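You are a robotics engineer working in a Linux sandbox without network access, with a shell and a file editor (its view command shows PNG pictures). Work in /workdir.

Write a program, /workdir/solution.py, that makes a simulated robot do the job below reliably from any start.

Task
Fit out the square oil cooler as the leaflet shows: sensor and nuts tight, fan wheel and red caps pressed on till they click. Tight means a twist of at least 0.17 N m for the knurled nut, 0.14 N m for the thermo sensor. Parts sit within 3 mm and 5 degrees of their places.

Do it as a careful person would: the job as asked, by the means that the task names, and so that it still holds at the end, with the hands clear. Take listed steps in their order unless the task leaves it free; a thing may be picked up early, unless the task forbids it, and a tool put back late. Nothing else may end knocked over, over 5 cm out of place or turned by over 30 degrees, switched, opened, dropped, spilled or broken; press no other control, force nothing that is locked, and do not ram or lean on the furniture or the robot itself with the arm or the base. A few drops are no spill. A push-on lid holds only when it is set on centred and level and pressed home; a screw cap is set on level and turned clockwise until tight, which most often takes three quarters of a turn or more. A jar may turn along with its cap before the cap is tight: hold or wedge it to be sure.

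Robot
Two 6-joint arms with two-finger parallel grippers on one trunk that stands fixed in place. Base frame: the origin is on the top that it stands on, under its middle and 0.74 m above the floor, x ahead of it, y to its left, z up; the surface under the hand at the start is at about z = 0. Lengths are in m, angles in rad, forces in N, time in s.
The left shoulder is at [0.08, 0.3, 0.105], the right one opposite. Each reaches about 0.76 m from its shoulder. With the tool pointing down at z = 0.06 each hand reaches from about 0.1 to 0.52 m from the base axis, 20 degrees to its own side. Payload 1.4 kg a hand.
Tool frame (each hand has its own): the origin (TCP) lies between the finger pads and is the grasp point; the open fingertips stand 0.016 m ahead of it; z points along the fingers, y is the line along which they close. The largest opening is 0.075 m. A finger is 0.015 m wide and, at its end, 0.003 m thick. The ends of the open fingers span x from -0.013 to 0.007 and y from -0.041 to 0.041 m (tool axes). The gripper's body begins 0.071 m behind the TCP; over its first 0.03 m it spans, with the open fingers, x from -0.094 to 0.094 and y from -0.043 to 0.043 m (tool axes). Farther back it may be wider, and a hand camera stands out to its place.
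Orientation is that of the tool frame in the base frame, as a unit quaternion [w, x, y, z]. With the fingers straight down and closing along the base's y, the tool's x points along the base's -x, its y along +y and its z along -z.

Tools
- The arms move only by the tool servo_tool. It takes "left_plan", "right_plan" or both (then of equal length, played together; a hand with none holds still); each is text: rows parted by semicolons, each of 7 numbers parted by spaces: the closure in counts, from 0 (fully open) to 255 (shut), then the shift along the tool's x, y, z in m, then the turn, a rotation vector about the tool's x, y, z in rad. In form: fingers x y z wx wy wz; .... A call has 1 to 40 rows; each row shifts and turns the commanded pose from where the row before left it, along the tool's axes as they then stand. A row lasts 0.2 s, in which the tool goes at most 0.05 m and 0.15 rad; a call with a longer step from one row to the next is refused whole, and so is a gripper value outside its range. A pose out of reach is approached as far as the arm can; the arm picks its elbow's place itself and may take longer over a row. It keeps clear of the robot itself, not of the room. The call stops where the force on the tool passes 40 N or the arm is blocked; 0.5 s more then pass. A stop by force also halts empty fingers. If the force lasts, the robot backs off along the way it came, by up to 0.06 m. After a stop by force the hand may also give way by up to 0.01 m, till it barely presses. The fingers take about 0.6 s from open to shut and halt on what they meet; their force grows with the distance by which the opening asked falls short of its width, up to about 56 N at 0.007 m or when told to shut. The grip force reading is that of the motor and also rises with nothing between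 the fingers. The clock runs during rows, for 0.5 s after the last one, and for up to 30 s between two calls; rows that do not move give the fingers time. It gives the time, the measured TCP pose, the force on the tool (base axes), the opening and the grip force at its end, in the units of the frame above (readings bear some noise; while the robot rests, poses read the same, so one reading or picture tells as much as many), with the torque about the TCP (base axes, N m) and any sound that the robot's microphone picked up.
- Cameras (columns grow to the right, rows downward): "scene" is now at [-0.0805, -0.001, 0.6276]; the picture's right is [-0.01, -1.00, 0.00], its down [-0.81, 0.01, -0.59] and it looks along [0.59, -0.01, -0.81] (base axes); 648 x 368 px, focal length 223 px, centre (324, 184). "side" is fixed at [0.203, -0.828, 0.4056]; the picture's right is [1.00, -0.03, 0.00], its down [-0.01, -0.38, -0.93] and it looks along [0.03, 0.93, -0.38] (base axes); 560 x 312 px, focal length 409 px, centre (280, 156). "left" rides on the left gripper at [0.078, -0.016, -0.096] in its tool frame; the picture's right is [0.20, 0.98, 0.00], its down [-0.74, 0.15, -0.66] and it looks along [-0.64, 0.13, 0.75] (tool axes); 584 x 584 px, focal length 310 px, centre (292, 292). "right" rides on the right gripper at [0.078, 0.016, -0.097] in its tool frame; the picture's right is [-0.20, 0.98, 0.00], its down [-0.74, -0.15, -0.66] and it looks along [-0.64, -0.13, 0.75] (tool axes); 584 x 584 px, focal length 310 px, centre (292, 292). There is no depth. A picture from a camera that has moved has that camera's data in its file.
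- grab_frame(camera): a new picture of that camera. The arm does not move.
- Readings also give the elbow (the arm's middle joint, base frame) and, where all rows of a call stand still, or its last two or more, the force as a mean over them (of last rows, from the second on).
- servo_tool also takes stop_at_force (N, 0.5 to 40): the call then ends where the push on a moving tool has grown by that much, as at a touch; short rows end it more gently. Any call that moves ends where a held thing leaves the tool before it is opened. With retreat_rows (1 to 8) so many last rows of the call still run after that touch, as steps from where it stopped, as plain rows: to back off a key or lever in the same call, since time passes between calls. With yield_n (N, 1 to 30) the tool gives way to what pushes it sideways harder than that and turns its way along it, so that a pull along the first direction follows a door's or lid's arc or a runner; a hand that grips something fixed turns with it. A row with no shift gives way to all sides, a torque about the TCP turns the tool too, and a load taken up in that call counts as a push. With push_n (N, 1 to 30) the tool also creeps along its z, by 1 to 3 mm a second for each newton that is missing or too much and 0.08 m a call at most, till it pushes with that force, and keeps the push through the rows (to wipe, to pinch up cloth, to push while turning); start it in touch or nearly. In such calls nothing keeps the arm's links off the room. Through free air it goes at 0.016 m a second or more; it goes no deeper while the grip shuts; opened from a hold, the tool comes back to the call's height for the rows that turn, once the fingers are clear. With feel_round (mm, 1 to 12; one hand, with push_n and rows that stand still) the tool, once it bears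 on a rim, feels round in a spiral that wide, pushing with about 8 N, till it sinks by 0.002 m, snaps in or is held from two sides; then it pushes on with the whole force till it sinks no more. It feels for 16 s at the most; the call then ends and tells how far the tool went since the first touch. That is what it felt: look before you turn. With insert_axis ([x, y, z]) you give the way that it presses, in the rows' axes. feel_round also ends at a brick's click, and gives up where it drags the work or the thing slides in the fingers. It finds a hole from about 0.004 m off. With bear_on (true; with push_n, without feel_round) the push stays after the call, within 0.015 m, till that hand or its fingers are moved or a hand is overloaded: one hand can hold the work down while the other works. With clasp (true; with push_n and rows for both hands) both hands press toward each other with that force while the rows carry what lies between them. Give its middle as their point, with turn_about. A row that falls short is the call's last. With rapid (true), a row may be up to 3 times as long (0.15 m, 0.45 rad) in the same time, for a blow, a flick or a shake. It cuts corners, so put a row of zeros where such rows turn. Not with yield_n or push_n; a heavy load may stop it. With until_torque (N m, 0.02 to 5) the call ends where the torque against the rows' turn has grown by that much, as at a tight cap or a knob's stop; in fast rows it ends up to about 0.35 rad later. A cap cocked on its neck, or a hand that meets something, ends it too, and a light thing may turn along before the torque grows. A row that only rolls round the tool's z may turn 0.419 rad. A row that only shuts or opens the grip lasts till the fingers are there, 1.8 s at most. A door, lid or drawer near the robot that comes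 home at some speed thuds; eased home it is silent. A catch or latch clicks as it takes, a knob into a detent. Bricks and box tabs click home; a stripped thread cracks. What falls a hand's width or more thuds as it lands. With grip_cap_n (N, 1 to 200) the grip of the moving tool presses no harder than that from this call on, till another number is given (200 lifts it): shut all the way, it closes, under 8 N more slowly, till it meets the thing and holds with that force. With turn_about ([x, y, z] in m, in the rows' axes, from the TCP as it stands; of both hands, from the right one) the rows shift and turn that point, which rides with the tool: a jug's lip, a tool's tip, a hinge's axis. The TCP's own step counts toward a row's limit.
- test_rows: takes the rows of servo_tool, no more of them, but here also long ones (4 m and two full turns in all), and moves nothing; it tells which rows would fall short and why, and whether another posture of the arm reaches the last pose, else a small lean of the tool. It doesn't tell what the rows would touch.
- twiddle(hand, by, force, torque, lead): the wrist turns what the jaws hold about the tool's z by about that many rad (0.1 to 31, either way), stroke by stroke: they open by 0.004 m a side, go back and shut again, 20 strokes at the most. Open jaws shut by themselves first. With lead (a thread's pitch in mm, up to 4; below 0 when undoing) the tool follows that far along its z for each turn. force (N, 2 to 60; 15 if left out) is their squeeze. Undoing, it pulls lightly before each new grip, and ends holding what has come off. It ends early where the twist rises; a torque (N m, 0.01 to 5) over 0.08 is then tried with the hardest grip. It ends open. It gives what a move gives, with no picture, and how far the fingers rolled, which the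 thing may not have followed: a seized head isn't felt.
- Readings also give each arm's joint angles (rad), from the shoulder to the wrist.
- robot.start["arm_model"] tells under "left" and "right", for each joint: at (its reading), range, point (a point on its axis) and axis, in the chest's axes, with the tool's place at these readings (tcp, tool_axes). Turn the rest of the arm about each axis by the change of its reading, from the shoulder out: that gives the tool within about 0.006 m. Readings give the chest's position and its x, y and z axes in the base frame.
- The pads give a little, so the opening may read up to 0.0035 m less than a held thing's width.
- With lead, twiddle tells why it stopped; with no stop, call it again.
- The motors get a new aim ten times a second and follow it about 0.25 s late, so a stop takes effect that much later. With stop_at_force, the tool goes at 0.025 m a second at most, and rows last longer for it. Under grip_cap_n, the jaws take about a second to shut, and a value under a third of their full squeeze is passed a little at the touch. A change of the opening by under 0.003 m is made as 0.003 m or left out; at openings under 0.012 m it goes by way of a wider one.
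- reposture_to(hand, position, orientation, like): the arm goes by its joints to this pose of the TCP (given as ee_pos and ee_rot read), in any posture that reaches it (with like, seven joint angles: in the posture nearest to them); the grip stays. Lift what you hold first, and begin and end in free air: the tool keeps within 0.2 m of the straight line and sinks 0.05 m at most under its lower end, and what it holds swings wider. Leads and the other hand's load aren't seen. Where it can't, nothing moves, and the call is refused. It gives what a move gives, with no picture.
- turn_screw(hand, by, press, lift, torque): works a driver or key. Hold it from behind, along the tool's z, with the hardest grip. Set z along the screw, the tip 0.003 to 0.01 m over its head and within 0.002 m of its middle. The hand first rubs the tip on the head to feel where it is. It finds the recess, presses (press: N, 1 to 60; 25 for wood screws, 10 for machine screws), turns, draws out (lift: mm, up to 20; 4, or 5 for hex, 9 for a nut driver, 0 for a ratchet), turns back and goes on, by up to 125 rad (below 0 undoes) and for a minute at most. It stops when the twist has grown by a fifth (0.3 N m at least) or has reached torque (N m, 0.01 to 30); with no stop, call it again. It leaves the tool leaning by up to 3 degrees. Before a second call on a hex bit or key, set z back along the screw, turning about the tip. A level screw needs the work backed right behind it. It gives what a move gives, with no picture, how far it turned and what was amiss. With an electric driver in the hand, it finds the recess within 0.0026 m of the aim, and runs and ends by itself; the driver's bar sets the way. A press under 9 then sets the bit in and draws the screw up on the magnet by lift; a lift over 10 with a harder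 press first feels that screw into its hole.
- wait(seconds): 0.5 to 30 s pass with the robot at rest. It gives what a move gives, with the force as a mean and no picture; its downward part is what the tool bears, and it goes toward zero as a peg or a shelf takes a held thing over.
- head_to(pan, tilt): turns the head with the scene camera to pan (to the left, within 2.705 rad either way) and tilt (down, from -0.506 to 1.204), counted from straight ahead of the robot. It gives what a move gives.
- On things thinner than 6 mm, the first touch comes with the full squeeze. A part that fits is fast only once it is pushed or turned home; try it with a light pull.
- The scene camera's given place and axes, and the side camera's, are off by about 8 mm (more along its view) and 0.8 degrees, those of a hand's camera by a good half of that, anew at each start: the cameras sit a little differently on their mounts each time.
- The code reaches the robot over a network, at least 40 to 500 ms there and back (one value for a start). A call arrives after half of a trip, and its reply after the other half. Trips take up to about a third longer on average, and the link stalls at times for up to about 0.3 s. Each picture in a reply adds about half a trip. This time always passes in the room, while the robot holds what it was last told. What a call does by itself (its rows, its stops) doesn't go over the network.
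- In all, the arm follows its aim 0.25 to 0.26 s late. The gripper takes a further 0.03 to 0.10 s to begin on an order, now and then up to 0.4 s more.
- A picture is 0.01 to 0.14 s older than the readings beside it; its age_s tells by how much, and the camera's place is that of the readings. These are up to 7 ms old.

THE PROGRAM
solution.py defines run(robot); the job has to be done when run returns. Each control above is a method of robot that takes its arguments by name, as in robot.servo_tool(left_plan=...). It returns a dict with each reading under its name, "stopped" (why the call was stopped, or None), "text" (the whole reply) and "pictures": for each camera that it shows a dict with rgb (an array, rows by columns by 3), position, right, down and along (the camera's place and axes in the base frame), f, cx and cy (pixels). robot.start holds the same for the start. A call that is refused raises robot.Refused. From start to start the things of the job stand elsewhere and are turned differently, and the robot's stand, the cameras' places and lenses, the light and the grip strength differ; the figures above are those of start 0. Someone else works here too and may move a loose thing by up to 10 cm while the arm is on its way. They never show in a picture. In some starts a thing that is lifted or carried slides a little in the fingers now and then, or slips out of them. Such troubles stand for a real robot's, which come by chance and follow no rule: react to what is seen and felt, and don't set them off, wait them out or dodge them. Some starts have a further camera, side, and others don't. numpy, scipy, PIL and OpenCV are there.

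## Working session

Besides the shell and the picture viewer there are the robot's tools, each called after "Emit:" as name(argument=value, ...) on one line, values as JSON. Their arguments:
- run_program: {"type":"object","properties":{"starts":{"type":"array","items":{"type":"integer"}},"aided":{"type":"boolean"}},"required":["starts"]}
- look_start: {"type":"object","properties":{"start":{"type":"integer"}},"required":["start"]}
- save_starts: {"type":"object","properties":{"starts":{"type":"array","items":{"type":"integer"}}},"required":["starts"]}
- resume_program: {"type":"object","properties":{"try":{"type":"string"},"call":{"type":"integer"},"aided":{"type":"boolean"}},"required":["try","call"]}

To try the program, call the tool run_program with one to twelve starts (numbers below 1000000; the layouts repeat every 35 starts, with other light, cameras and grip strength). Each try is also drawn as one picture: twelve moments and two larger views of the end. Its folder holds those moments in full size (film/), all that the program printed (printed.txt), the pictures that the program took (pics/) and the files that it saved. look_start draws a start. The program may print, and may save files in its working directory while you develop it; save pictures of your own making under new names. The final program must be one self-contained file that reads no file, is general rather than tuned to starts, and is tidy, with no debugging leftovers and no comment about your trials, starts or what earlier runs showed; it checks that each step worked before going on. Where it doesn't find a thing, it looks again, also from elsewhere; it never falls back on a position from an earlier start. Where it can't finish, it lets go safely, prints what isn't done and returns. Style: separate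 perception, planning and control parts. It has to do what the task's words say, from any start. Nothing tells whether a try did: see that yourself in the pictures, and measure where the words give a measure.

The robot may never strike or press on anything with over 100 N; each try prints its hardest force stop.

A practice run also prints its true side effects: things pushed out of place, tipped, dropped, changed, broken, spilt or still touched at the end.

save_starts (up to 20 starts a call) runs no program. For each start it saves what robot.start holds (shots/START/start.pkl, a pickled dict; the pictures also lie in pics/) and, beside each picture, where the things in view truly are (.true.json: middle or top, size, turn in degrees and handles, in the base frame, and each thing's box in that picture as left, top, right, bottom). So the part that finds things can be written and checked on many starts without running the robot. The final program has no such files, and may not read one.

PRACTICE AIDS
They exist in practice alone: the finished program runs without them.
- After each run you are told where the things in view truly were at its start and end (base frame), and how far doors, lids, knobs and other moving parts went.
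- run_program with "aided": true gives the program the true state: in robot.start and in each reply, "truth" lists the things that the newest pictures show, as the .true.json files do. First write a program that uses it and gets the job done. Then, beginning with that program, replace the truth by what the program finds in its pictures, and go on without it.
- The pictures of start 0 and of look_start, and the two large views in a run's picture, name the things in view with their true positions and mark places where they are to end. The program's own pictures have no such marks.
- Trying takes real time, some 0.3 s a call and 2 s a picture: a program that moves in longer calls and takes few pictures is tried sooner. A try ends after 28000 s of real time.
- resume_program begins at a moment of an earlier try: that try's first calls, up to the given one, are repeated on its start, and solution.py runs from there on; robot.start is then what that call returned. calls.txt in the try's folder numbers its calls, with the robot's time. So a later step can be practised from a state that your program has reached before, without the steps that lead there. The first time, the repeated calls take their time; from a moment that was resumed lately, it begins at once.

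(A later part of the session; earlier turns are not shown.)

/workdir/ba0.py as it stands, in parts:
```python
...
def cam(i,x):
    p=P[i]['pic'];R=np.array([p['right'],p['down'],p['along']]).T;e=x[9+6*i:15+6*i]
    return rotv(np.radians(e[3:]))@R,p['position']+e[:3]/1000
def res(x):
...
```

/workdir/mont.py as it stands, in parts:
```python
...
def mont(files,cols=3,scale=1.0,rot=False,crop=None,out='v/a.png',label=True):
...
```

Emit:
run_program(starts=[1,6,10], aided=true)

```text
start 1: the program ran to its end; ended at 146 s after 76 calls; force stops 0; side effects: none; picture: runs/005_start1/film.png
truly, at the start (base frame, m): square oil cooler middle [0.246, 0.086, 0.069], turned 98.0 degrees; fan shroud middle [0.303, 0.39, 0.03], turned -91.0 degrees; fan motor middle [0.47, 0.257, 0.02], turned 43.0 degrees; fan guard middle [0.268, -0.236, 0.009], turned -2.0 degrees; rubber spacer middle [0.382, 0.135, 0.006], turned -169.0 degrees; rubber spacer middle [0.283, -0.12, 0.006], turned -97.0 degrees; rubber spacer middle [0.64, -0.232, 0.006], turned -155.0 degrees; rubber spacer middle [0.395, 0.018, 0.006], turned 116.0 degrees; fan wheel middle [0.551, 0.426, 0.012], turned -47.0 degrees; knurled nut middle [0.555, -0.173, 0.008], turned -30.0 degrees; knurled nut middle [0.417, -0.117, 0.008], turned 164.0 degrees; knurled nut middle [0.479, -0.16, 0.008], turned -39.0 degrees; knurled nut middle [0.413, -0.234, 0.008], turned -175.0 degrees; port cap middle [0.475, 0.008, 0.008], turned 128.0 degrees; port cap middle [0.485, 0.167, 0.008], turned 96.0 degrees; thermo sensor middle [0.453, 0.093, 0.018], turned -76.0 degrees
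truly, at the end (base frame, m): square oil cooler middle [0.246, 0.086, 0.069], turned 98.0 degrees; fan shroud middle [0.303, 0.39, 0.03], turned -91.0 degrees; fan motor middle [0.47, 0.257, 0.02], turned 43.0 degrees; fan guard middle [0.268, -0.236, 0.009], turned -2.0 degrees; rubber spacer middle [0.382, 0.135, 0.006], turned -169.0 degrees; rubber spacer middle [0.283, -0.12, 0.006], turned -97.0 degrees; rubber spacer middle [0.64, -0.232, 0.006], turned -155.0 degrees; rubber spacer middle [0.395, 0.018, 0.006], turned 116.0 degrees; fan wheel middle [0.551, 0.426, 0.012], turned -47.0 degrees; knurled nut middle [0.555, -0.173, 0.008], turned -30.0 degrees; knurled nut middle [0.417, -0.117, 0.008], turned 164.0 degrees; knurled nut middle [0.479, -0.16, 0.008], turned -39.0 degrees; knurled nut middle [0.413, -0.234, 0.008], turned -175.0 degrees; port cap middle [0.475, 0.008, 0.008], turned 128.0 degrees; port cap middle [0.485, 0.167, 0.008], turned 96.0 degrees; thermo sensor middle [0.453, 0.093, 0.018], turned -76.0 degrees

start 6: the program ran to its end; ended at 144 s after 77 calls; force stops 0; side effects: none; picture: runs/005_start6/film.png
truly, at the start (base frame, m): square oil cooler middle [0.289, 0.125, 0.069], turned -83.0 degrees; fan shroud middle [0.225, 0.427, 0.03], turned -180.0 degrees; fan motor middle [0.484, 0.361, 0.02], turned 133.0 degrees; fan guard middle [0.239, -0.177, 0.009], turned -83.0 degrees; rubber spacer middle [0.48, 0.012, 0.006], turned -68.0 degrees; rubber spacer middle [0.498, 0.073, 0.006], turned -55.0 degrees; rubber spacer middle [0.521, -0.218, 0.006], turned 9.0 degrees; rubber spacer middle [0.419, -0.121, 0.006], turned -81.0 degrees; fan wheel middle [0.488, 0.498, 0.012], turned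 -119.0 degrees; knurled nut middle [0.616, -0.176, 0.008], turned -107.0 degrees; knurled nut middle [0.486, -0.17, 0.008], turned 94.0 degrees; knurled nut middle [0.42, -0.279, 0.008], turned -159.0 degrees; knurled nut middle [0.474, -0.127, 0.008], turned 171.0 degrees; port cap middle [0.454, 0.257, 0.008], turned 124.0 degrees; port cap middle [0.341, 0.378, 0.008], turned 120.0 degrees; thermo sensor middle [0.619, -0.245, 0.018], turned 152.0 degrees
truly, at the end (base frame, m): square oil cooler middle [0.289, 0.125, 0.069], turned -83.0 degrees; fan shroud middle [0.225, 0.427, 0.03], turned -180.0 degrees; fan motor middle [0.484, 0.361, 0.02], turned 133.0 degrees; fan guard middle [0.239, -0.177, 0.009], turned -83.0 degrees; rubber spacer middle [0.48, 0.012, 0.006], turned -68.0 degrees; rubber spacer middle [0.521, -0.218, 0.006], turned 9.0 degrees; rubber spacer middle [0.419, -0.121, 0.006], turned -81.0 degrees; fan wheel middle [0.488, 0.498, 0.012], turned -119.0 degrees; knurled nut middle [0.616, -0.176, 0.008], turned -107.0 degrees; knurled nut middle [0.486, -0.17, 0.008], turned 94.0 degrees; knurled nut middle [0.42, -0.279, 0.008], turned -159.0 degrees; knurled nut middle [0.474, -0.127, 0.008], turned 171.0 degrees; port cap middle [0.454, 0.257, 0.008], turned 124.0 degrees; port cap middle [0.341, 0.378, 0.008], turned 120.0 degrees; thermo sensor middle [0.619, -0.245, 0.018], turned 152.0 degrees; burnt insulator middle [0.42, -0.36, 0.016], turned 90.0 degrees

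start 10: the program ran to its end; ended at 172 s after 78 calls; force stops 0; side effects: none; picture: runs/005_start10/film.png
truly, at the start (base frame, m): square oil cooler middle [0.304, 0.213, 0.069], turned -90.0 degrees; fan shroud middle [0.184, 0.491, 0.03], turned 165.0 degrees; fan motor middle [0.471, 0.331, 0.02], turned 57.0 degrees; fan guard middle [0.28, -0.05, 0.009], turned -97.0 degrees; rubber spacer middle [0.466, 0.0, 0.006], turned 11.0 degrees; rubber spacer middle [0.447, 0.134, 0.006], turned 72.0 degrees; rubber spacer middle [0.499, -0.127, 0.006], turned 171.0 degrees; rubber spacer middle [0.452, -0.096, 0.006], turned -118.0 degrees; fan wheel middle [0.472, 0.513, 0.012], turned 23.0 degrees; knurled nut middle [0.344, -0.188, 0.008], turned -62.0 degrees; knurled nut middle [0.411, -0.023, 0.008], turned -107.0 degrees; knurled nut middle [0.422, -0.261, 0.008], turned 24.0 degrees; knurled nut middle [0.464, -0.177, 0.008], turned 100.0 degrees; port cap middle [0.428, 0.199, 0.008], turned 88.0 degrees; port cap middle [0.478, 0.26, 0.008], turned 143.0 degrees; thermo sensor middle [0.565, -0.128, 0.018], turned -79.0 degrees
truly, at the end (base frame, m): square oil cooler middle [0.304, 0.213, 0.069], turned -90.0 degrees; fan shroud middle [0.184, 0.491, 0.03], turned 165.0 degrees; fan motor middle [0.471, 0.331, 0.02], turned 57.0 degrees; fan guard middle [0.28, -0.05, 0.009], turned -97.0 degrees; rubber spacer middle [0.466, 0.0, 0.006], turned 11.0 degrees; rubber spacer middle [0.447, 0.134, 0.006], turned 72.0 degrees; rubber spacer middle [0.499, -0.127, 0.006], turned 171.0 degrees; rubber spacer middle [0.452, -0.096, 0.006], turned -118.0 degrees; fan wheel middle [0.472, 0.513, 0.012], turned 23.0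 degrees; knurled nut middle [0.344, -0.188, 0.008], turned -62.0 degrees; knurled nut middle [0.411, -0.023, 0.008], turned -107.0 degrees; knurled nut middle [0.422, -0.261, 0.008], turned 24.0 degrees; knurled nut middle [0.464, -0.177, 0.008], turned 100.0 degrees; port cap middle [0.428, 0.199, 0.008], turned 88.0 degrees; port cap middle [0.478, 0.26, 0.008], turned 143.0 degrees; thermo sensor middle [0.565, -0.128, 0.018], turned -79.0 degrees
```

```bash
cd /workdir && mkdir -p src && cat > src/a_geometry.py <<'E'
"""Fits out the square oil cooler: sensor, caps, spacers, shroud, motor, wheel, guard, nuts.

Perception fits outlines of the known parts to the pictures and learns from them how far the
arms and cameras are from their readings. Planning picks grasps and ways that the joints allow.
Control moves the arms, and the job checks every step before it goes on.
"""
import itertools
from dataclasses import dataclass, field, replace

import cv2
import numpy as np
from scipy.spatial import ConvexHull
from scipy.spatial.transform import Rotation

MM = 1e-3
DEG = np.pi / 180
UP = np.array([0.0, 0.0, 1.0])


# ======================================================================================
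# Geometry: poses are 4 x 4 matrices, a twist is a shift followed by a rotation vector
# ======================================================================================

def norm(v):
    return np.linalg.norm(v, axis=-1)


def unit(v):
    return v / np.maximum(norm(v), 1e-12)[..., None]


def wrap(angle, period=2 * np.pi):
    return (angle + period / 2) % period - period / 2


def skew(v):
    return np.array([[0, -v[2], v[1]], [v[2], 0, -v[0]], [-v[1], v[0], 0]], float)


def rotation(vector):
    angle = float(np.sqrt(np.dot(vector, vector)))
    if angle < 1e-12:
        return np.eye(3)
    k = skew(vector) / angle
    return np.eye(3) + np.sin(angle) * k + (1 - np.cos(angle)) * k @ k


def rotation_vector(matrix):
    return Rotation.from_matrix(matrix[:3, :3]).as_rotvec()


def turn_between(a, b):
    """The shortest rotation vector that takes the direction a to b."""
    axis = np.cross(a, b)
    return unit(axis) * np.arctan2(norm(axis), np.dot(a, b))


def pose(position=(0, 0, 0), matrix=None):
    out = np.eye(4)
    out[:3, 3] = position
    if matrix is not None:
        out[:3, :3] = matrix
    return out


def upright(x=0.0, y=0.0, z=0.0, yaw=0.0):
    return pose((x, y, z), rotation(UP * yaw))


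def inverse(frame):
    back = frame[:3, :3].T
    return pose(-back @ frame[:3, 3], back)


def apply(frame, points):
    return np.asarray(points) @ frame[:3, :3].T + frame[:3, 3]


def from_twist(twist):
    return pose(twist[:3], rotation(twist[3:]))


def to_twist(frame):
    return np.r_[frame[:3, 3], rotation_vector(frame)]


def adjoint(frame):
    """Takes a small twist given in a frame to the frame's parent."""
    r = frame[:3, :3]
    return np.block([[r, skew(frame[:3, 3]) @ r], [np.zeros((3, 3)), r]])


def shifted(frame, shift):
    return pose(shift) @ frame


def yaw_of(frame):
    return np.arctan2(frame[1, 0] - frame[0, 1], frame[0, 0] + frame[1, 1])


def tilt_of(frame):
    return np.arccos(np.clip(frame[2, 2], -1, 1))


def spread(*sigmas):
    return np.diag(np.square(sigmas))


E
cat > src/b_solids.py <<'E'
# ======================================================================================
# Perception: solids, their outlines, and what they hide
# ======================================================================================
# An outline is a list of strokes (points, tangents, shade). The inside of a stroke lies to
# its left; shade is +1 where the inside is the brighter side, -1 the darker, 0 either.

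def straight_stroke(a, b, shade, gap):
    count = max(2, int(norm(b - a) / gap + 0.37))
    along = (np.arange(count) + 0.5) / count
    return a + along[:, None] * (b - a), np.tile(unit(b - a), (count, 1)), shade


def round_stroke(centre, radius, shade, gap):
    count = max(20, int(2 * np.pi * radius / gap))
    angle = np.arange(count) * 2 * np.pi / count
    c, s = np.cos(angle), np.sin(angle)
    return centre + radius * np.c_[c, s, 0 * c], np.c_[-s, c, 0 * c], shade


@dataclass
class Line:
    a: np.ndarray
    b: np.ndarray
    shade: int = 0
    gap: float = 4 * MM

    def strokes(self, eye):
        return [straight_stroke(self.a, self.b, self.shade, self.gap)]

    def hides(self, points, eye):
        return False


@dataclass
class Rod:
    a: np.ndarray
    b: np.ndarray
    radius: float
    shade: int = 0
    gap: float = 4 * MM

    def strokes(self, eye):
        axis = unit(self.b - self.a)
        out = eye - self.a - axis * np.dot(eye - self.a, axis)
        lean = min(1.0, self.radius / max(norm(out), 1e-9))
        front = unit(out) * self.radius * lean
        side = np.cross(axis, unit(out)) * self.radius * np.sqrt(1 - lean ** 2)
        if lean == 1.0:
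            return []
        return [straight_stroke(self.a + front + side, self.b + front + side, self.shade, self.gap),
                straight_stroke(self.b + front - side, self.a + front - side, self.shade, self.gap)]

    def hides(self, points, eye):
        return False


@dataclass
class Tube:
    """An upright cylinder. Its edges: t top, s sides, f foot, h bore's top, i bore's foot."""
    x: float
    y: float
    radius: float
    low: float
    high: float
    bore: float = 0.0
    edges: dict = field(default_factory=dict)
    gap: float = 2 * MM

    def strokes(self, eye):
        foot, top = np.array([self.x, self.y, self.low]), np.array([self.x, self.y, self.high])
        rings = {"t": (top, self.radius), "f": (foot, self.radius),
                 "h": (top, self.bore), "i": (foot, self.bore)}
        out = []
        for name, shade in self.edges.items():
            if name == "s":
                out += Rod(foot, top, self.radius, shade, self.gap).strokes(eye)
            else:
                out.append(round_stroke(*rings[name], shade, self.gap))
        return out

    def hides(self, points, eye):
        slack = 0.1 * MM
        ray = eye - points
        rise = np.where(np.abs(ray[:, 2]) < 1e-9, 1e-9, ray[:, 2])
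        ends = (np.array([[self.low + slack], [self.high - slack]]) - points[:, 2]) / rise
        first, last = np.maximum(ends.min(0), 0), np.minimum(ends.max(0), 1)
        start, way = points[:, :2] - (self.x, self.y), ray[:, :2]
        nearest = np.clip(-(start * way).sum(1) / ((way * way).sum(1) + 1e-12), first, last)
        near, enter, leave = (norm(start + way * t[:, None]) for t in (nearest, first, last))
        return ((first < last) & (near < self.radius - slack)
                & (np.maximum(enter, leave) > self.bore + slack))


class Block:
    """A convex body that only hides things."""

    def __init__(self, corners):
        self.corners = np.asarray(corners, float)
        self.faces = np.unique(ConvexHull(self.corners).equations.round(7), axis=0)

    def strokes(self, eye):
        return []

    def hides(self, points, eye):
        height = points @ self.faces[:, :3].T + self.faces[:, 3] + 0.1 * MM
        slope = (eye - points) @ self.faces[:, :3].T
        slope[np.abs(slope) < 1e-12] = 1e-12
        crossing = -height / slope
        first = np.where(slope < 0, crossing, 0).max(1).clip(0)
        return first < np.where(slope > 0, crossing, 1).min(1).clip(max=1)


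def hidden(bodies, points, eye):
    """Which points the bodies, pairs of (solids, pose), hide from the eye."""
    out = np.zeros(len(points), bool)
    for solids, frame in bodies:
        back = inverse(frame)
        local, local_eye = apply(back, points), apply(back, eye)
        for solid in solids:
            out |= solid.hides(local, local_eye)
    return out


E
cat > src/d_tracker.py <<'E'
# ======================================================================================
# Perception: fitting an outline to the edges of a picture
# ======================================================================================

class Picture:
    def __init__(self, data):
        self.rgb = np.ascontiguousarray(data["rgb"], np.uint8)
        self.size = np.array(self.rgb.shape[1::-1])
        self.focal = float(data["f"])
        self.centre = np.array([data["cx"], data["cy"]]) - 0.5
        axes = np.array([data["right"], data["down"], data["along"]]).T
        self.read_pose = pose(data["position"], Rotation.from_matrix(axes).as_matrix())
        self.smooth = cv2.GaussianBlur(self.rgb.astype(np.float32), (0, 0), 0.7)

    def project(self, points):
        return self.focal * points[..., :2] / np.maximum(points[..., 2:], 1e-3) + self.centre

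    def rays(self, pixels):
        flat = (np.asarray(pixels) - self.centre) / self.focal
        return np.concatenate([flat, np.ones(flat.shape[:-1] + (1,))], -1)

    def contains(self, pixels, margin=3):
        return ((pixels >= margin) & (pixels <= self.size - 1 - margin)).all(-1)

    def sample(self, pixels):
        return cv2.remap(self.smooth, pixels.astype(np.float32), None, cv2.INTER_LINEAR,
                         borderMode=cv2.BORDER_REPLICATE)


class Outline:
    """The visible outline of solids at a pose in the camera's frame."""

    def __init__(self, picture, solids, frame, covers=()):
        self.picture = picture
        eye = inverse(frame)[:3, 3]
        strokes = [stroke for solid in solids for stroke in solid.strokes(eye)]
        local = np.vstack([s[0] for s in strokes])
        points = apply(frame, local)
        pixels = picture.project(points)
        facing = ~hidden([(solids, np.eye(4))], local, eye)
        self.shown = facing & (points[:, 2] > 0.02) & picture.contains(pixels)
        self.shown[self.shown] = ~hidden(covers, points[self.shown], np.zeros(3))
        self.share = self.shown.sum() / max(facing.sum(), 1)
        counts = [len(s[0]) for s in strokes]
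        self.shade = np.repeat([s[2] for s in strokes], counts)[self.shown]
        self.stroke = np.repeat(np.arange(len(strokes)), counts)[self.shown]
        local, points, self.pixels = local[self.shown], points[self.shown], pixels[self.shown]
        lens = np.zeros((len(points), 2, 3))
        lens[:, 0, 0] = lens[:, 1, 1] = 1
        lens[:, :, 2] = -points[:, :2] / points[:, 2:]
        lens = lens @ frame[:3, :3] * (picture.focal / points[:, 2])[:, None, None]
        tangents = np.vstack([s[1] for s in strokes])[self.shown]
        self.along = unit(np.einsum("nij,nj->ni", lens, tangents))
        self.inward = np.c_[self.along[:, 1], -self.along[:, 0]]
        self.flow = np.concatenate([lens, np.cross(local[:, None], lens)], 2)
        self.slope = np.einsum("ni,nij->nj", self.inward, self.flow)

    def __len__(self):
        return len(self.pixels)

    def contrast(self, inner, outer, pick=slice(None)):
        """The size of the steps in colour across the outline, and how much they count (0 to 1)."""
        step = inner - outer
        grey = step.mean(-1)
        size = np.sqrt(grey ** 2 + 2 * ((step - grey[..., None]) ** 2).mean(-1))
        size = np.where(self.shade[pick, None] * grey < 0, 0, size)
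        floor = 3.0 + 0.03 * (inner + outer).mean(-1)
        return size, size ** 2 / (size ** 2 + floor ** 2)

    def edges(self, reach):
        """Offsets (pixels, inward) and weights of the edges that cross each normal."""
        offsets = np.arange(-reach - 2, reach + 3)
        across = self.pixels[:, None] + offsets[:, None] * self.inward[:, None]
        profile = np.mean([self.picture.sample(across + t * self.along[:, None])
                           for t in (-1.3, 0, 1.3)], 0)
        size, weight = self.contrast(profile[:, 2:], profile[:, :-2])
        before, middle, after = size[:, :-2], size[:, 1:-1], size[:, 2:]
        peak = (middle > before) & (middle >= after)
        fine = 0.5 * (after - before) / np.maximum(2 * middle - before - after, 1e-6)
        strongest = cv2.dilate(size.astype(np.float32), np.ones((1, 7), np.uint8))[:, 1:-1]
        weight = peak * weight[:, 1:-1] * np.minimum(1, 2 * middle / (strongest + 1e-6)) ** 2
        return offsets[2:-2] + fine.clip(-0.5, 0.5), weight

    def best_shifts(self, reach, count):
        """The shifts of the whole outline, in pixels, at which it meets the most edges."""
        stride = 1 if reach <= 12 else 2
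        steps = np.arange(-reach, reach + 1, stride)
        shifts = np.stack(np.meshgrid(steps, steps), -1).reshape(-1, 2)
        pick = slice(None, None, len(self) // 200 + 1)
        at, across = self.pixels[pick, None] + shifts, self.inward[pick, None] * (0.5 + 0.6 * stride)
        score = self.contrast(self.picture.sample(at + across), self.picture.sample(at - across),
                              pick)[1].mean(0).reshape(len(steps), -1).astype(np.float32)
        peaks = np.flatnonzero(score >= cv2.dilate(score, np.ones((5, 5), np.uint8)))
        return shifts[peaks[np.argsort(-score.ravel()[peaks])[:count]]]


@dataclass
class Fit:
    frame: np.ndarray
    support: float = 0.0      # the share of the visible outline that lies on edges
    share: float = 0.0        # the share of the outline that is in view
    surprise: float = 0.0     # the distance from the guess, in standard deviations
    information: np.ndarray = field(default_factory=lambda: np.zeros((6, 6)))
    pull: np.ndarray = field(default_factory=lambda: np.zeros(6))


def settle_outline(picture, solids, guess, covariance, covers, twist, widths):
    """Draws the outline onto the nearest edges, heeding ever nearer ones."""
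    stiffness = np.linalg.inv(covariance)
    for width in widths:
        outline = Outline(picture, solids, guess @ from_twist(twist), covers)
        if len(outline) < 8:
            return Fit(guess)
        offsets, weights = outline.edges(int(2.5 * width + 2))
        origin = twist
        for _ in range(3):
            miss = offsets - (outline.slope @ (twist - origin))[:, None]
            belief = weights * np.exp(-0.5 * (miss / width) ** 2)
            total = belief.sum(1)
            wanted = (belief * offsets).sum(1) / (total + 1e-9) + outline.slope @ origin
            trust = total / (total + 0.25)
            crowd = np.bincount(outline.stroke, trust)[outline.stroke]
            weighted = outline.slope.T * trust / (0.3 * width ** 2 * (1 + crowd / 8))
            information, pull = weighted @ outline.slope, weighted @ wanted
            twist = np.linalg.solve(information + stiffness, pull)
    return Fit(guess @ from_twist(twist), float(belief.max(1).mean()), outline.share,
               float(np.sqrt(twist @ stiffness @ twist)), information, pull)


def fit_outline(picture, solids, guess, covariance, covers=()):
    """The pose near the guess (camera frame; covariance of a twist in the guess's frame)."""
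    covariance = covariance + 1e-12 * np.eye(6)
    outline = Outline(picture, solids, guess, covers)
    if len(outline) < 8:
        return Fit(guess)
    flow = outline.flow.reshape(-1, 6)
    doubt = np.sqrt(np.einsum("ni,ij,nj->n", flow, covariance, flow).mean())
    starts = [np.zeros(6)]
    if doubt > 1.2:
        follow = np.linalg.solve(flow.T @ flow / len(outline) + np.linalg.inv(covariance),
                                 outline.flow.mean(0).T)
        reach = int(min(3.5 * doubt + 2, 70))
        starts += [follow @ shift for shift in outline.best_shifts(reach, 2 + reach // 8)]

    def merit(fit):
        return fit.support - 0.002 * fit.surprise ** 2

    best = max((settle_outline(picture, solids, guess, covariance, covers, twist, (2.5, 1.6, 1.0))
                for twist in starts), key=merit)
    return settle_outline(picture, solids, guess, covariance, covers,
                          to_twist(inverse(guess) @ best.frame), (1.5, 1.0, 0.8))


E
python3 - <<'E'
import pickle,cv2,numpy as np
from mont import mont
L=pickle.load(open('/workdir/runs/005_start6/log.pkl','rb'))
P=[l for l in L if l['kind']=='pic' and l['tag']=='grip']
print([p['w'] for p in P])
f=lambda p:((p['pic']['rgb'][...,::-1]/255.)**.55*255).astype('u1')
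mont([f(P[0]),f(P[2])],2,1.5,crop=(0,184,584,584))
E
```

```text
[0.0751, 0.051, 0.0281, 0.0159, 0.0]
```

View /workdir/v/a.png

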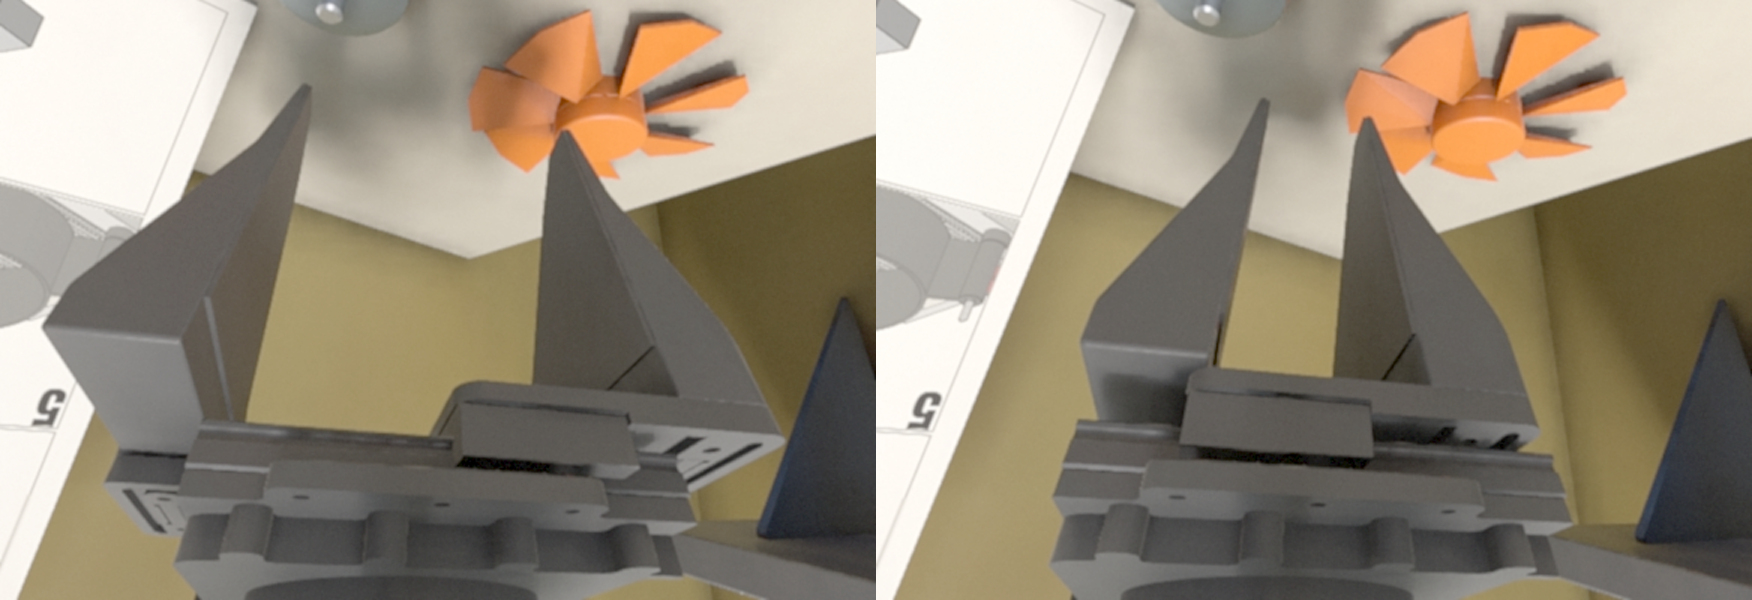

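```bash
cd /workdir && cat > lib.py <<'E'
import glob,pickle,sys,os
exec(compile(''.join(open(f).read() for f in sorted(glob.glob('/workdir/src/*.py'))),'/workdir/all.py','exec'))
open('/workdir/all.py','w').write(''.join(open(f).read() for f in sorted(glob.glob('/workdir/src/*.py'))))
from mont import mont
np.set_printoptions(precision=2,suppress=True,linewidth=190)
def draw(pic,items,scale=2,gamma=.75,crop=None):
    im=((pic.rgb[...,::-1]/255.)**gamma*255).astype('u1')
    im=cv2.resize(im,None,fx=scale,fy=scale,interpolation=cv2.INTER_CUBIC)
    for k,it in enumerate(items):
        o=Outline(pic,*it)
        for p in o.pixels: cv2.circle(im,tuple(int(v) for v in np.round(((p+.5)*scale-.5)*8)),7,[(0,255,0),(255,0,255),(255,255,0),(0,0,255)][k%4],-1,cv2.LINE_AA,3)
    if crop is not None:
        x,y,r=[int(v*scale) for v in crop];im=np.pad(im,((r,r),(r,r),(0,0)))[max(y,0):y+2*r,max(x,0):x+2*r]
    return im
def fit_dims(make,d,views,free,widths=(2.5,1.5,1.0,.8,.8),sig=3.,verbose=True):
    """views: dicts with pic, guess, cov, covers, (twist); make(d,view)->solids ; d in mm"""
    d=dict(d);d0=dict(d)
    for w in widths:
        H=np.eye(len(free))/sig**2;g=np.array([d0[k]-d[k] for k in free])/sig**2
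        for v in views:
            S=make(d,v)
            f=settle_outline(v['pic'],S,v['guess'],v['cov'],v['covers'],v.get('twist',np.zeros(6)),(w,));v['fit']=f
            tw=v['twist']=to_twist(inverse(v['guess'])@f.frame)
            o=Outline(v['pic'],S,f.frame,v['covers'])
            if len(o)<8: continue
            off,wt=o.edges(int(2.5*w+2));b=wt*np.exp(-.5*(off/w)**2);tot=b.sum(1);want=(b*off).sum(1)/(tot+1e-9);tr=tot/(tot+.25)
            v['res']=(o.stroke,b.max(1),want)
            tr=tr/(.3*w*w*(1+np.bincount(o.stroke,tr)[o.stroke]/8))
            eye=inverse(f.frame)[:3,3];Jd=[]
            for k in free:
                for eps in(1e-3,-1e-3):
                    P=np.vstack([s[0] for so in make({**d,k:d[k]+eps},v) for s in so.strokes(eye)])
                    if len(P)==len(o.shown):break
                Jd.append(((v['pic'].project(apply(f.frame,P[o.shown]))-o.pixels)*o.inward).sum(1)/eps)
            Jd=np.array(Jd).T;Jp=o.slope;K=np.linalg.inv(v['cov'])
            A=(Jp.T*tr)@Jp+K;B=(Jp.T*tr)@Jd;gp=(Jp.T*tr)@want-K@tw
            H+=(Jd.T*tr)@Jd-B.T@np.linalg.solve(A,B);g+=(Jd.T*tr)@want-B.T@np.linalg.solve(A,gp)
        for k,s in zip(free,np.linalg.solve(H,g)): d[k]+=s
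        if verbose: print(w,'support',round(np.mean([v['fit'].support for v in views]),3))
    print(', '.join(f'{k}={d[k]:.2f}' for k in free));print(np.sqrt(np.diag(np.linalg.inv(H))))
    st,b,wn=[np.concatenate([v['res'][i] for v in views if 'res' in v]) for i in range(3)]
    print(' '.join(f'{i}:{b[st==i].mean():.2f}/{(b*wn)[st==i].sum()/(b[st==i].sum()+1e-9):.1f}' for i in np.unique(st)))
    return d
def V(*a): return np.array(a,float)*MM
E
cat > dims1.py <<'E'
from lib import *
def rough(w):
    out=[]
    for s in(1,-1):
        out.append(Block(np.array([[2,-1,18],[-8,-1,18],[2,5,18],[-8,5,18],[5,-1,-60],[5,28,-56],[-62,-1,-60],[-62,28,-60],[5,28,-90],[5,-1,-90]])*[1,s,1]*MM+[0,s*w/2,0]))
    out.append(Block(np.array(list(itertools.product((-80,0),(-50,50),(-68,-120))))*MM))
    return out
CAM=None
def make(d,v=None):
    S=[]
    for i in range(10):
        y=(i-4.5)*d['pitch'];S.append(Rod(V(-84,y,d['tz']),V(84,y,d['tz']),d['tr']*MM,1,7*MM))
    for s in(1,-1):
        for t in(1,-1):
            S.append(Tube(*V(s*d['sx'],t*d['sx'],d['sr'],d['h'],d['st']),edges=dict(s=0),gap=4*MM))
        S.append(Tube(*V(s*d['px'],-d['py'],d['pr'],d['fz'],d['pz'],d['pb']),edges=dict(t=0,h=-1,s=0)))
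        S.append(Tube(*V(s*d['px'],-d['py'],d['fr'],d['H'],d['fz']),edges=dict(t=0,f=0)))
        S.append(Line(V(s*d['ex'],-s*80,d['ez']),V(s*d['ex'],s*80,d['ez'])))
        S.append(Line(V(s*86,s*d['ey'],d['h']),V(-s*86,s*d['ey'],d['h'])))
        for t in(1,-1): S.append(Line(V(t*94,s*d['ty'],d['ez']),V(t*132,s*d['ty'],d['ez'])))
        S.append(Line(V(s*d['cx'],-s*60,d['cz']),V(s*d['cx'],s*60,d['cz']),-1,2*MM))
    S.append(Tube(*V(d['bx'],d['by'],d['br'],d['H'],d['bz'],d['bb']),edges=dict(t=0,h=-1,f=0)))
    c=[V(d['l0'],d['m0'],d['H']),V(d['l1'],d['m0'],d['H']),V(d['l1'],d['m1'],d['H']),V(d['l0'],d['m1'],d['H'])]
    S+=[Line(c[i],c[(i+1)%4],0,3*MM) for i in range(4)]
    return S
d=dict(pitch=13.5,tz=44,tr=1.7,sx=73,sr=3,h=46,st=134,px=113,py=42,pr=10,fz=52,pz=68,pb=7,fr=15,H=48,ex=137,ez=47,ey=85,ty=85,cx=88,cz=47,bx=113,by=40,br=14,bz=58,bb=7,l0=-129,l1=-99,m0=10,m1=60)
if __name__=='__main__':
    views=[]
    for s in(1,6,10):
        L=pickle.load(open(f'runs/005_start{s}/log.pkl','rb'))
        t=L[0]['start']['truth'][0];W=upright(*t['centre'][:2],0,t['yaw']*DEG)
        for l in L:
            if l['kind']=='pic' and l['tag']=='cooler':
                p=Picture(l['pic']);g=inverse(p.read_pose)@W;A=adjoint(inverse(g))
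                v=dict(pic=p,guess=g,cov=A@spread(*[.006]*3,*[2.5*DEG]*3)@A.T,covers=[(rough(l['w']),inverse(p.read_pose)@pose(*l['pose']))],s=s,q=l['q'],W=W,tool=pose(*l['pose']))
                f=fit_outline(p,make(d),g,v['cov'],v['covers']);v['twist']=to_twist(inverse(g)@f.frame);views.append(v);v['fit']=f
    print(np.array([v['fit'].support for v in views]))
    good=[v for v in views if v['fit'].support>.4]
    d=fit_dims(make,d,good,[k for k in d if k not in('st','sx','H')])
    for v in views:
        v['fit']=fit_outline(v['pic'],make(d),v['guess'],v['cov'],v['covers']);v['twist']=to_twist(inverse(v['guess'])@v['fit'].frame)
    print(np.array([v['fit'].support for v in views]))
    pickle.dump((d,views),open('dims1.pkl','wb'))
    mont([draw(v['pic'],[(make(d),v['fit'].frame,v['covers'])],1.6)[:560] for v in views[2::20]],2)
E
time python3 dims1.py
```

```text
[0.54 0.58 0.51 0.62 0.52 0.68 0.36 0.53 0.45 0.47 0.54 0.5  0.5  0.59 0.56 0.35 0.59 0.58 0.46 0.53 0.46 0.56 0.44 0.48 0.62 0.59 0.31 0.27 0.32 0.22 0.42 0.31 0.46 0.34 0.43 0.3  0.27
 0.42 0.32 0.33 0.66 0.48 0.26 0.45 0.39 0.2  0.48 0.32 0.47 0.44 0.41 0.45 0.55 0.55 0.36 0.36 0.59 0.55 0.56 0.59 0.44 0.54 0.3  0.37 0.33 0.58 0.43 0.6  0.37 0.56 0.61 0.43 0.43 0.58
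 0.42 0.58 0.6  0.59]
2.5 support 0.733
1.5 support 0.684
1.0 support 0.628
0.8 support 0.597
0.8 support 0.606
pitch=13.49, tz=45.22, tr=1.51, sr=2.77, h=46.56, px=114.98, py=41.08, pr=9.39, fz=52.69, pz=66.96, pb=6.16, fr=15.00, ex=138.25, ez=46.45, ey=85.47, ty=84.70, cx=88.77, cz=47.46, bx=115.33, by=40.56, br=13.22, bz=57.50, bb=7.39, l0=-130.72, l1=-100.05, m0=9.81, m1=60.83
[0.   0.04 0.   0.01 0.05 0.02 0.01 0.01 0.05 0.04 0.02 0.01 0.03 0.05 0.02 0.02 0.02 0.05 0.03 0.02 0.02 0.06 0.02 0.04 0.04 0.04 0.04]
0:0.42/0.4 1:0.74/0.0 2:0.75/-0.1 3:0.80/0.0 4:0.81/-0.1 5:0.87/-0.0 6:0.83/-0.1 7:0.87/-0.0 8:0.84/-0.1 9:0.86/-0.1 10:0.84/-0.1 11:0.85/-0.1 12:0.84/-0.1 13:0.84/-0.1 14:0.85/-0.1 15:0.83/-0.1 16:0.85/-0.0 17:0.80/-0.2 18:0.82/-0.0 19:0.44/0.2 20:0.38/-0.0 21:0.43/-0.1 22:0.49/-0.1 23:0.47/-0.1 24:0.29/0.0 25:0.36/0.0 26:0.28/-0.0 27:0.32/-0.0 28:0.24/-0.0 29:0.41/-0.1 30:0.55/-0.0 31:0.57/-0.1 32:0.41/0.0 33:0.42/-0.1 34:0.62/0.0 35:0.47/0.1 36:0.55/-0.1 37:0.49/-0.0 38:0.44/0.0 39:0.21/0.1 40:0.54/0.1 41:0.22/-0.0 42:0.33/-0.2 43:0.28/0.2 44:0.52/-0.0 45:0.65/0.1 46:0.54/-0.0 47:0.53/-0.0 48:0.55/-0.1 49:0.73/0.0 50:0.26/0.1 51:0.49/0.0 52:0.47/0.0 53:0.67/-0.0 54:0.75/-0.0 55:0.68/0.0 56:0.79/-0.0
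[0.67 0.68 0.51 0.67 0.64 0.72 0.5  0.48 0.64 0.52 0.52 0.48 0.6  0.7  0.47 0.33 0.49 0.68 0.68 0.64 0.37 0.7  0.62 0.64 0.71 0.52 0.33 0.3  0.38 0.19 0.4  0.27 0.38 0.33 0.4  0.34 0.35
 0.41 0.33 0.3  0.53 0.45 0.25 0.35 0.41 0.22 0.22 0.31 0.54 0.28 0.45 0.38 0.66 0.29 0.39 0.58 0.7  0.41 0.53 0.66 0.58 0.7  0.36 0.32 0.3  0.48 0.43 0.7  0.41 0.7  0.71 0.43 0.48 0.47
 0.43 0.68 0.55 0.72]
real	1m22.828s
user	1m20.777s
sys	0m2.809s
```

View /workdir/v/a.png

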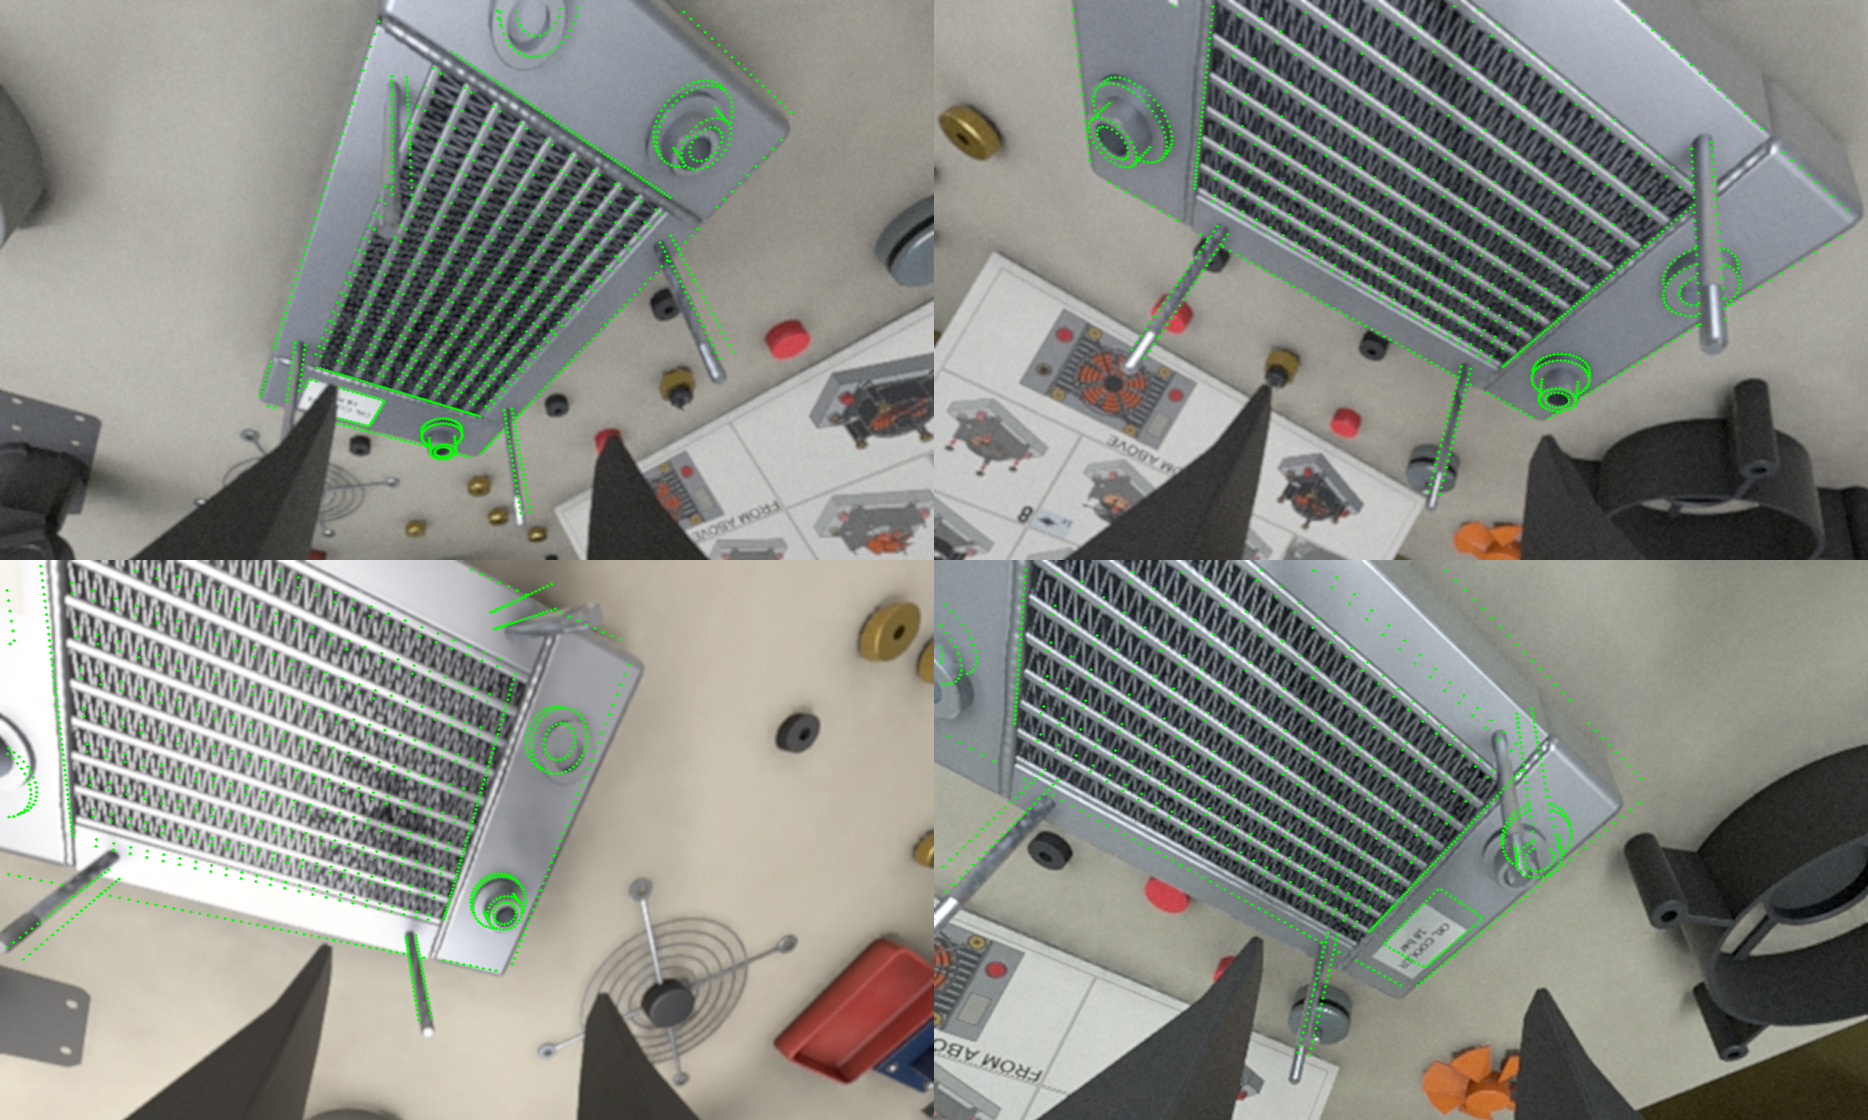

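```bash
cd /workdir && python3 - <<'E'
s=open('src/d_tracker.py').read()
a=s.index('    def contrast(self');b=s.index('    def edges(self')
s=s[:a]+s[b:]
s=s.replace('''        size, weight = self.contrast(profile[:, 2:], profile[:, :-2])
''','''        rise, size, weight = contrast(profile[:, 2:], profile[:, :-2])
        size = np.where(self.shade[:, None] * rise < 0, 0, size)
''')
a=s.index('    def best_shifts');b=s.index('@dataclass\nclass Fit')
s=s[:a].rstrip()+'\n\n\n'+s[b:]
s=s.replace('''class Outline:
''','''def contrast(inner, outer):
    """Of steps in colour: the rise in grey, the size, and how much they count (0 to 1)."""
    third = np.full(3, 1 / 3, np.float32)
    step = inner - outer
    rise = step @ third
    power = np.maximum(2 * (step * step) @ third - rise * rise, 0)
    floor = 3.0 + 0.03 * ((inner + outer) @ third)
    return rise, np.sqrt(power), power / (power + floor * floor)


class Outline:
''',1)
s=s.replace('''        local, points, self.pixels = local[self.shown], points[self.shown], pixels[self.shown]
''','''        self.local, points, self.pixels = local[self.shown], points[self.shown], pixels[self.shown]
''').replace("np.cross(local[:, None], lens)","np.cross(self.local[:, None], lens)")
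a=s.index('def fit_outline')
s=s[:a]+'''class EdgeChart:
    """Says for many poses at once how well an outline would lie on the edges of a picture."""
    WAYS = 8

    def __init__(self, outline, guess, reach):
        picture = self.picture = outline.picture
        self.guess = guess
        self.corner = np.maximum(outline.pixels.min(0) - reach, 0).astype(int)
        far = (outline.pixels.max(0) + reach).astype(int)
        patch = picture.smooth[self.corner[1]:far[1], self.corner[0]:far[0]]
        pick = np.unique(np.linspace(0, len(outline) - 1, 170).astype(int))
        self.points = outline.local[pick].T.astype(np.float32)
        angle = np.arctan2(outline.inward[pick, 1], outline.inward[pick, 0])
        turns, way = np.divmod(np.round(angle * self.WAYS / np.pi).astype(int), self.WAYS)
        shade = outline.shade[pick] * np.where(turns % 2, -1, 1)
        layers, self.layer = np.unique(np.c_[way, shade], axis=0, return_inverse=True)
        dx, dy = (cv2.Sobel(patch, -1, i, 1 - i, scale=0.125) for i in (1, 0))
        steepest = contrast(dx, -dx)[1] ** 2 + contrast(dy, -dy)[1] ** 2 + 1e-6
        self.layers = []
        for way, group in itertools.groupby(layers, lambda layer: layer[0]):
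            angle = way * np.pi / self.WAYS
            half = dx * np.float32(np.cos(angle)) + dy * np.float32(np.sin(angle))
            rise, size, weight = contrast(patch + half, patch - half)
            weight = 255 * weight * np.minimum(size * size / steepest, 1) ** 4
            self.layers += [np.where(shade * rise < 0, 0, weight).astype(np.uint8) for _, shade in group]

    def scores(self, twists, slack):
        box = np.ones((2 * int(slack / 2) + 1,) * 2, np.uint8)
        chart = np.array([cv2.GaussianBlur(cv2.dilate(layer, box), (0, 0), 0.6 * slack)
                          for layer in self.layers])
        chart = np.pad(chart, ((0, 0), (1, 1), (1, 1)), constant_values=50)
        scores = []
        for batch in np.array_split(twists, len(twists) // 1000 + 1):
            turns = (self.guess[:3, :3] @ Rotation.from_rotvec(batch[:, 3:]).as_matrix()).astype(np.float32)
            points = (turns.reshape(-1, 3) @ self.points).reshape(len(batch), 3, -1)
            points += apply(self.guess, batch[:, :3]).astype(np.float32)[..., None]
            zoom = self.picture.focal / np.maximum(points[:, 2], 1e-3)
            column, row = ((points[:, i] * zoom + float(self.picture.centre[i] - self.corner[i] + 1.5))
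                           .clip(0, chart.shape[2 - i] - 1).astype(np.int32) for i in (0, 1))
            cell = (self.layer.astype(np.int32) * chart.shape[1] + row) * chart.shape[2] + column
            scores.append(chart.ravel()[cell].mean(1))
        return np.concatenate(scores)


def likely_twists(outline, guess, covariance):
    """A few twists off the guess that lay the outline near edges, by a narrowing random search."""
    root = np.linalg.cholesky(covariance)
    _, doubts, ways = np.linalg.svd(outline.flow.reshape(-1, 6) @ root / np.sqrt(len(outline)),
                                    full_matrices=False)
    if doubts[0] < 1.2:
        return []
    basis = ways @ root.T
    chart = EdgeChart(outline, guess, 4 * doubts[0] + 6)
    chance = np.random.default_rng(0)
    count = int(np.clip(25 * np.prod(1 + doubts / 2.5), 300, 60000))
    matters = doubts > 0.5
    crowd = chance.normal(0, 1.3, (count, 6)) * matters
    for slack, keep, stir in ((4, 300, 1.5), (3, 150, 1.1), (2, 80, 0.8), (2, 40, 0.5), (1, 40, 0)):
        merit = chart.scores(crowd @ basis, slack) - 0.3 * (crowd ** 2).sum(1)
        crowd = crowd[np.argsort(-merit)[:min(keep, count // 12)]]
        if stir:
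            young = np.repeat(crowd, 20, 0)
            young += chance.normal(0, 1, young.shape) * np.minimum(stir / (doubts + 1e-9), 0.5) * matters
            crowd = np.vstack([crowd, young])
    distinct = []
    for member in crowd:
        if all(norm((member - other) * doubts) > 3 for other in distinct):
            distinct.append(member)
    return [member @ basis for member in distinct[:3]]


def fit_outline(picture, solids, guess, covariance, covers=()):
    """The pose near the guess (camera frame; covariance of a twist in the guess's frame)."""
    covariance = covariance + 1e-12 * np.eye(6)
    outline = Outline(picture, solids, guess, covers)
    if len(outline) < 8:
        return Fit(guess)
    fits = [settle_outline(picture, solids, guess, covariance, covers, twist, (2.0, 1.4, 1.0))
            for twist in [np.zeros(6)] + likely_twists(outline, guess, covariance)]
    best = max(fits, key=lambda fit: fit.support - 0.002 * fit.surprise ** 2)
    return settle_outline(picture, solids, guess, covariance, covers,
                          to_twist(inverse(guess) @ best.frame), (1.5, 1.0, 0.8))


'''
open('src/d_tracker.py','w').write(s)
E
cat > dims2.py <<'E'
from dims1 import *
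import time
d,views=pickle.load(open('dims1.pkl','rb'))
t=time.time()
for v in views:
    v['fit']=fit_outline(v['pic'],make(d),v['guess'],v['cov'],v['covers']);v['twist']=to_twist(inverse(v['guess'])@v['fit'].frame)
print(np.array([v['fit'].support for v in views]),(time.time()-t)/len(views))
good=[v for v in views if v['fit'].support>.56]
d=fit_dims(make,d,good,[k for k in d if k not in('st','sx','H')])
pickle.dump((d,views),open('dims2.pkl','wb'))
E
time python3 dims2.py
```

```text
[0.67 0.68 0.61 0.71 0.64 0.72 0.57 0.56 0.68 0.59 0.62 0.63 0.72 0.7  0.7  0.65 0.69 0.68 0.68 0.65 0.72 0.7  0.62 0.64 0.71 0.73 0.67 0.71 0.68 0.74 0.62 0.69 0.69 0.73 0.74 0.61 0.73
 0.67 0.68 0.75 0.73 0.65 0.73 0.67 0.73 0.7  0.72 0.64 0.65 0.73 0.66 0.69 0.66 0.71 0.69 0.68 0.7  0.68 0.68 0.69 0.68 0.7  0.7  0.71 0.65 0.7  0.71 0.71 0.7  0.7  0.7  0.68 0.71 0.77
 0.66 0.68 0.7  0.72] 0.1896976079696264
2.5 support 0.83
1.5 support 0.78
1.0 support 0.729
0.8 support 0.701
0.8 support 0.704
pitch=13.50, tz=45.63, tr=1.52, sr=2.85, h=46.88, px=115.65, py=40.56, pr=8.98, fz=53.77, pz=66.30, pb=6.26, fr=15.24, ex=138.58, ez=46.71, ey=85.55, ty=84.66, cx=89.02, cz=47.46, bx=115.68, by=40.64, br=12.93, bz=57.52, bb=7.35, l0=-131.03, l1=-100.22, m0=9.91, m1=60.96
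[0.   0.03 0.   0.01 0.04 0.02 0.01 0.01 0.04 0.04 0.01 0.01 0.03 0.04 0.02 0.02 0.02 0.04 0.02 0.02 0.01 0.04 0.02 0.03 0.03 0.03 0.03]
0:0.55/0.4 1:0.83/0.1 2:0.85/-0.2 3:0.86/0.0 4:0.85/-0.2 5:0.86/0.0 6:0.85/-0.1 7:0.86/-0.0 8:0.86/-0.1 9:0.85/-0.1 10:0.86/-0.1 11:0.85/-0.1 12:0.87/-0.1 13:0.83/-0.1 14:0.88/-0.1 15:0.82/-0.2 16:0.89/-0.0 17:0.80/-0.2 18:0.89/-0.0 19:0.31/0.6 20:0.60/-0.0 21:0.65/0.0 22:0.61/-0.0 23:0.70/-0.1 24:0.40/0.1 25:0.75/0.1 26:0.31/0.1 27:0.37/0.2 28:0.45/0.1 29:0.67/-0.1 30:0.71/0.0 31:0.60/-0.2 32:0.52/0.2 33:0.48/-0.4 34:0.76/0.1 35:0.65/0.1 36:0.63/-0.0 37:0.67/0.0 38:0.62/-0.0 39:0.38/0.1 40:0.79/0.1 41:0.27/0.1 42:0.27/0.1 43:0.47/0.0 44:0.68/-0.1 45:0.73/0.1 46:0.65/0.1 47:0.55/-0.1 48:0.54/-0.1 49:0.81/-0.0 50:0.40/0.0 51:0.70/0.1 52:0.62/-0.1 53:0.82/-0.1 54:0.84/-0.0 55:0.87/0.0 56:0.87/-0.1
real	0m42.218s
user	0m55.501s
sys	0m1.344s
```

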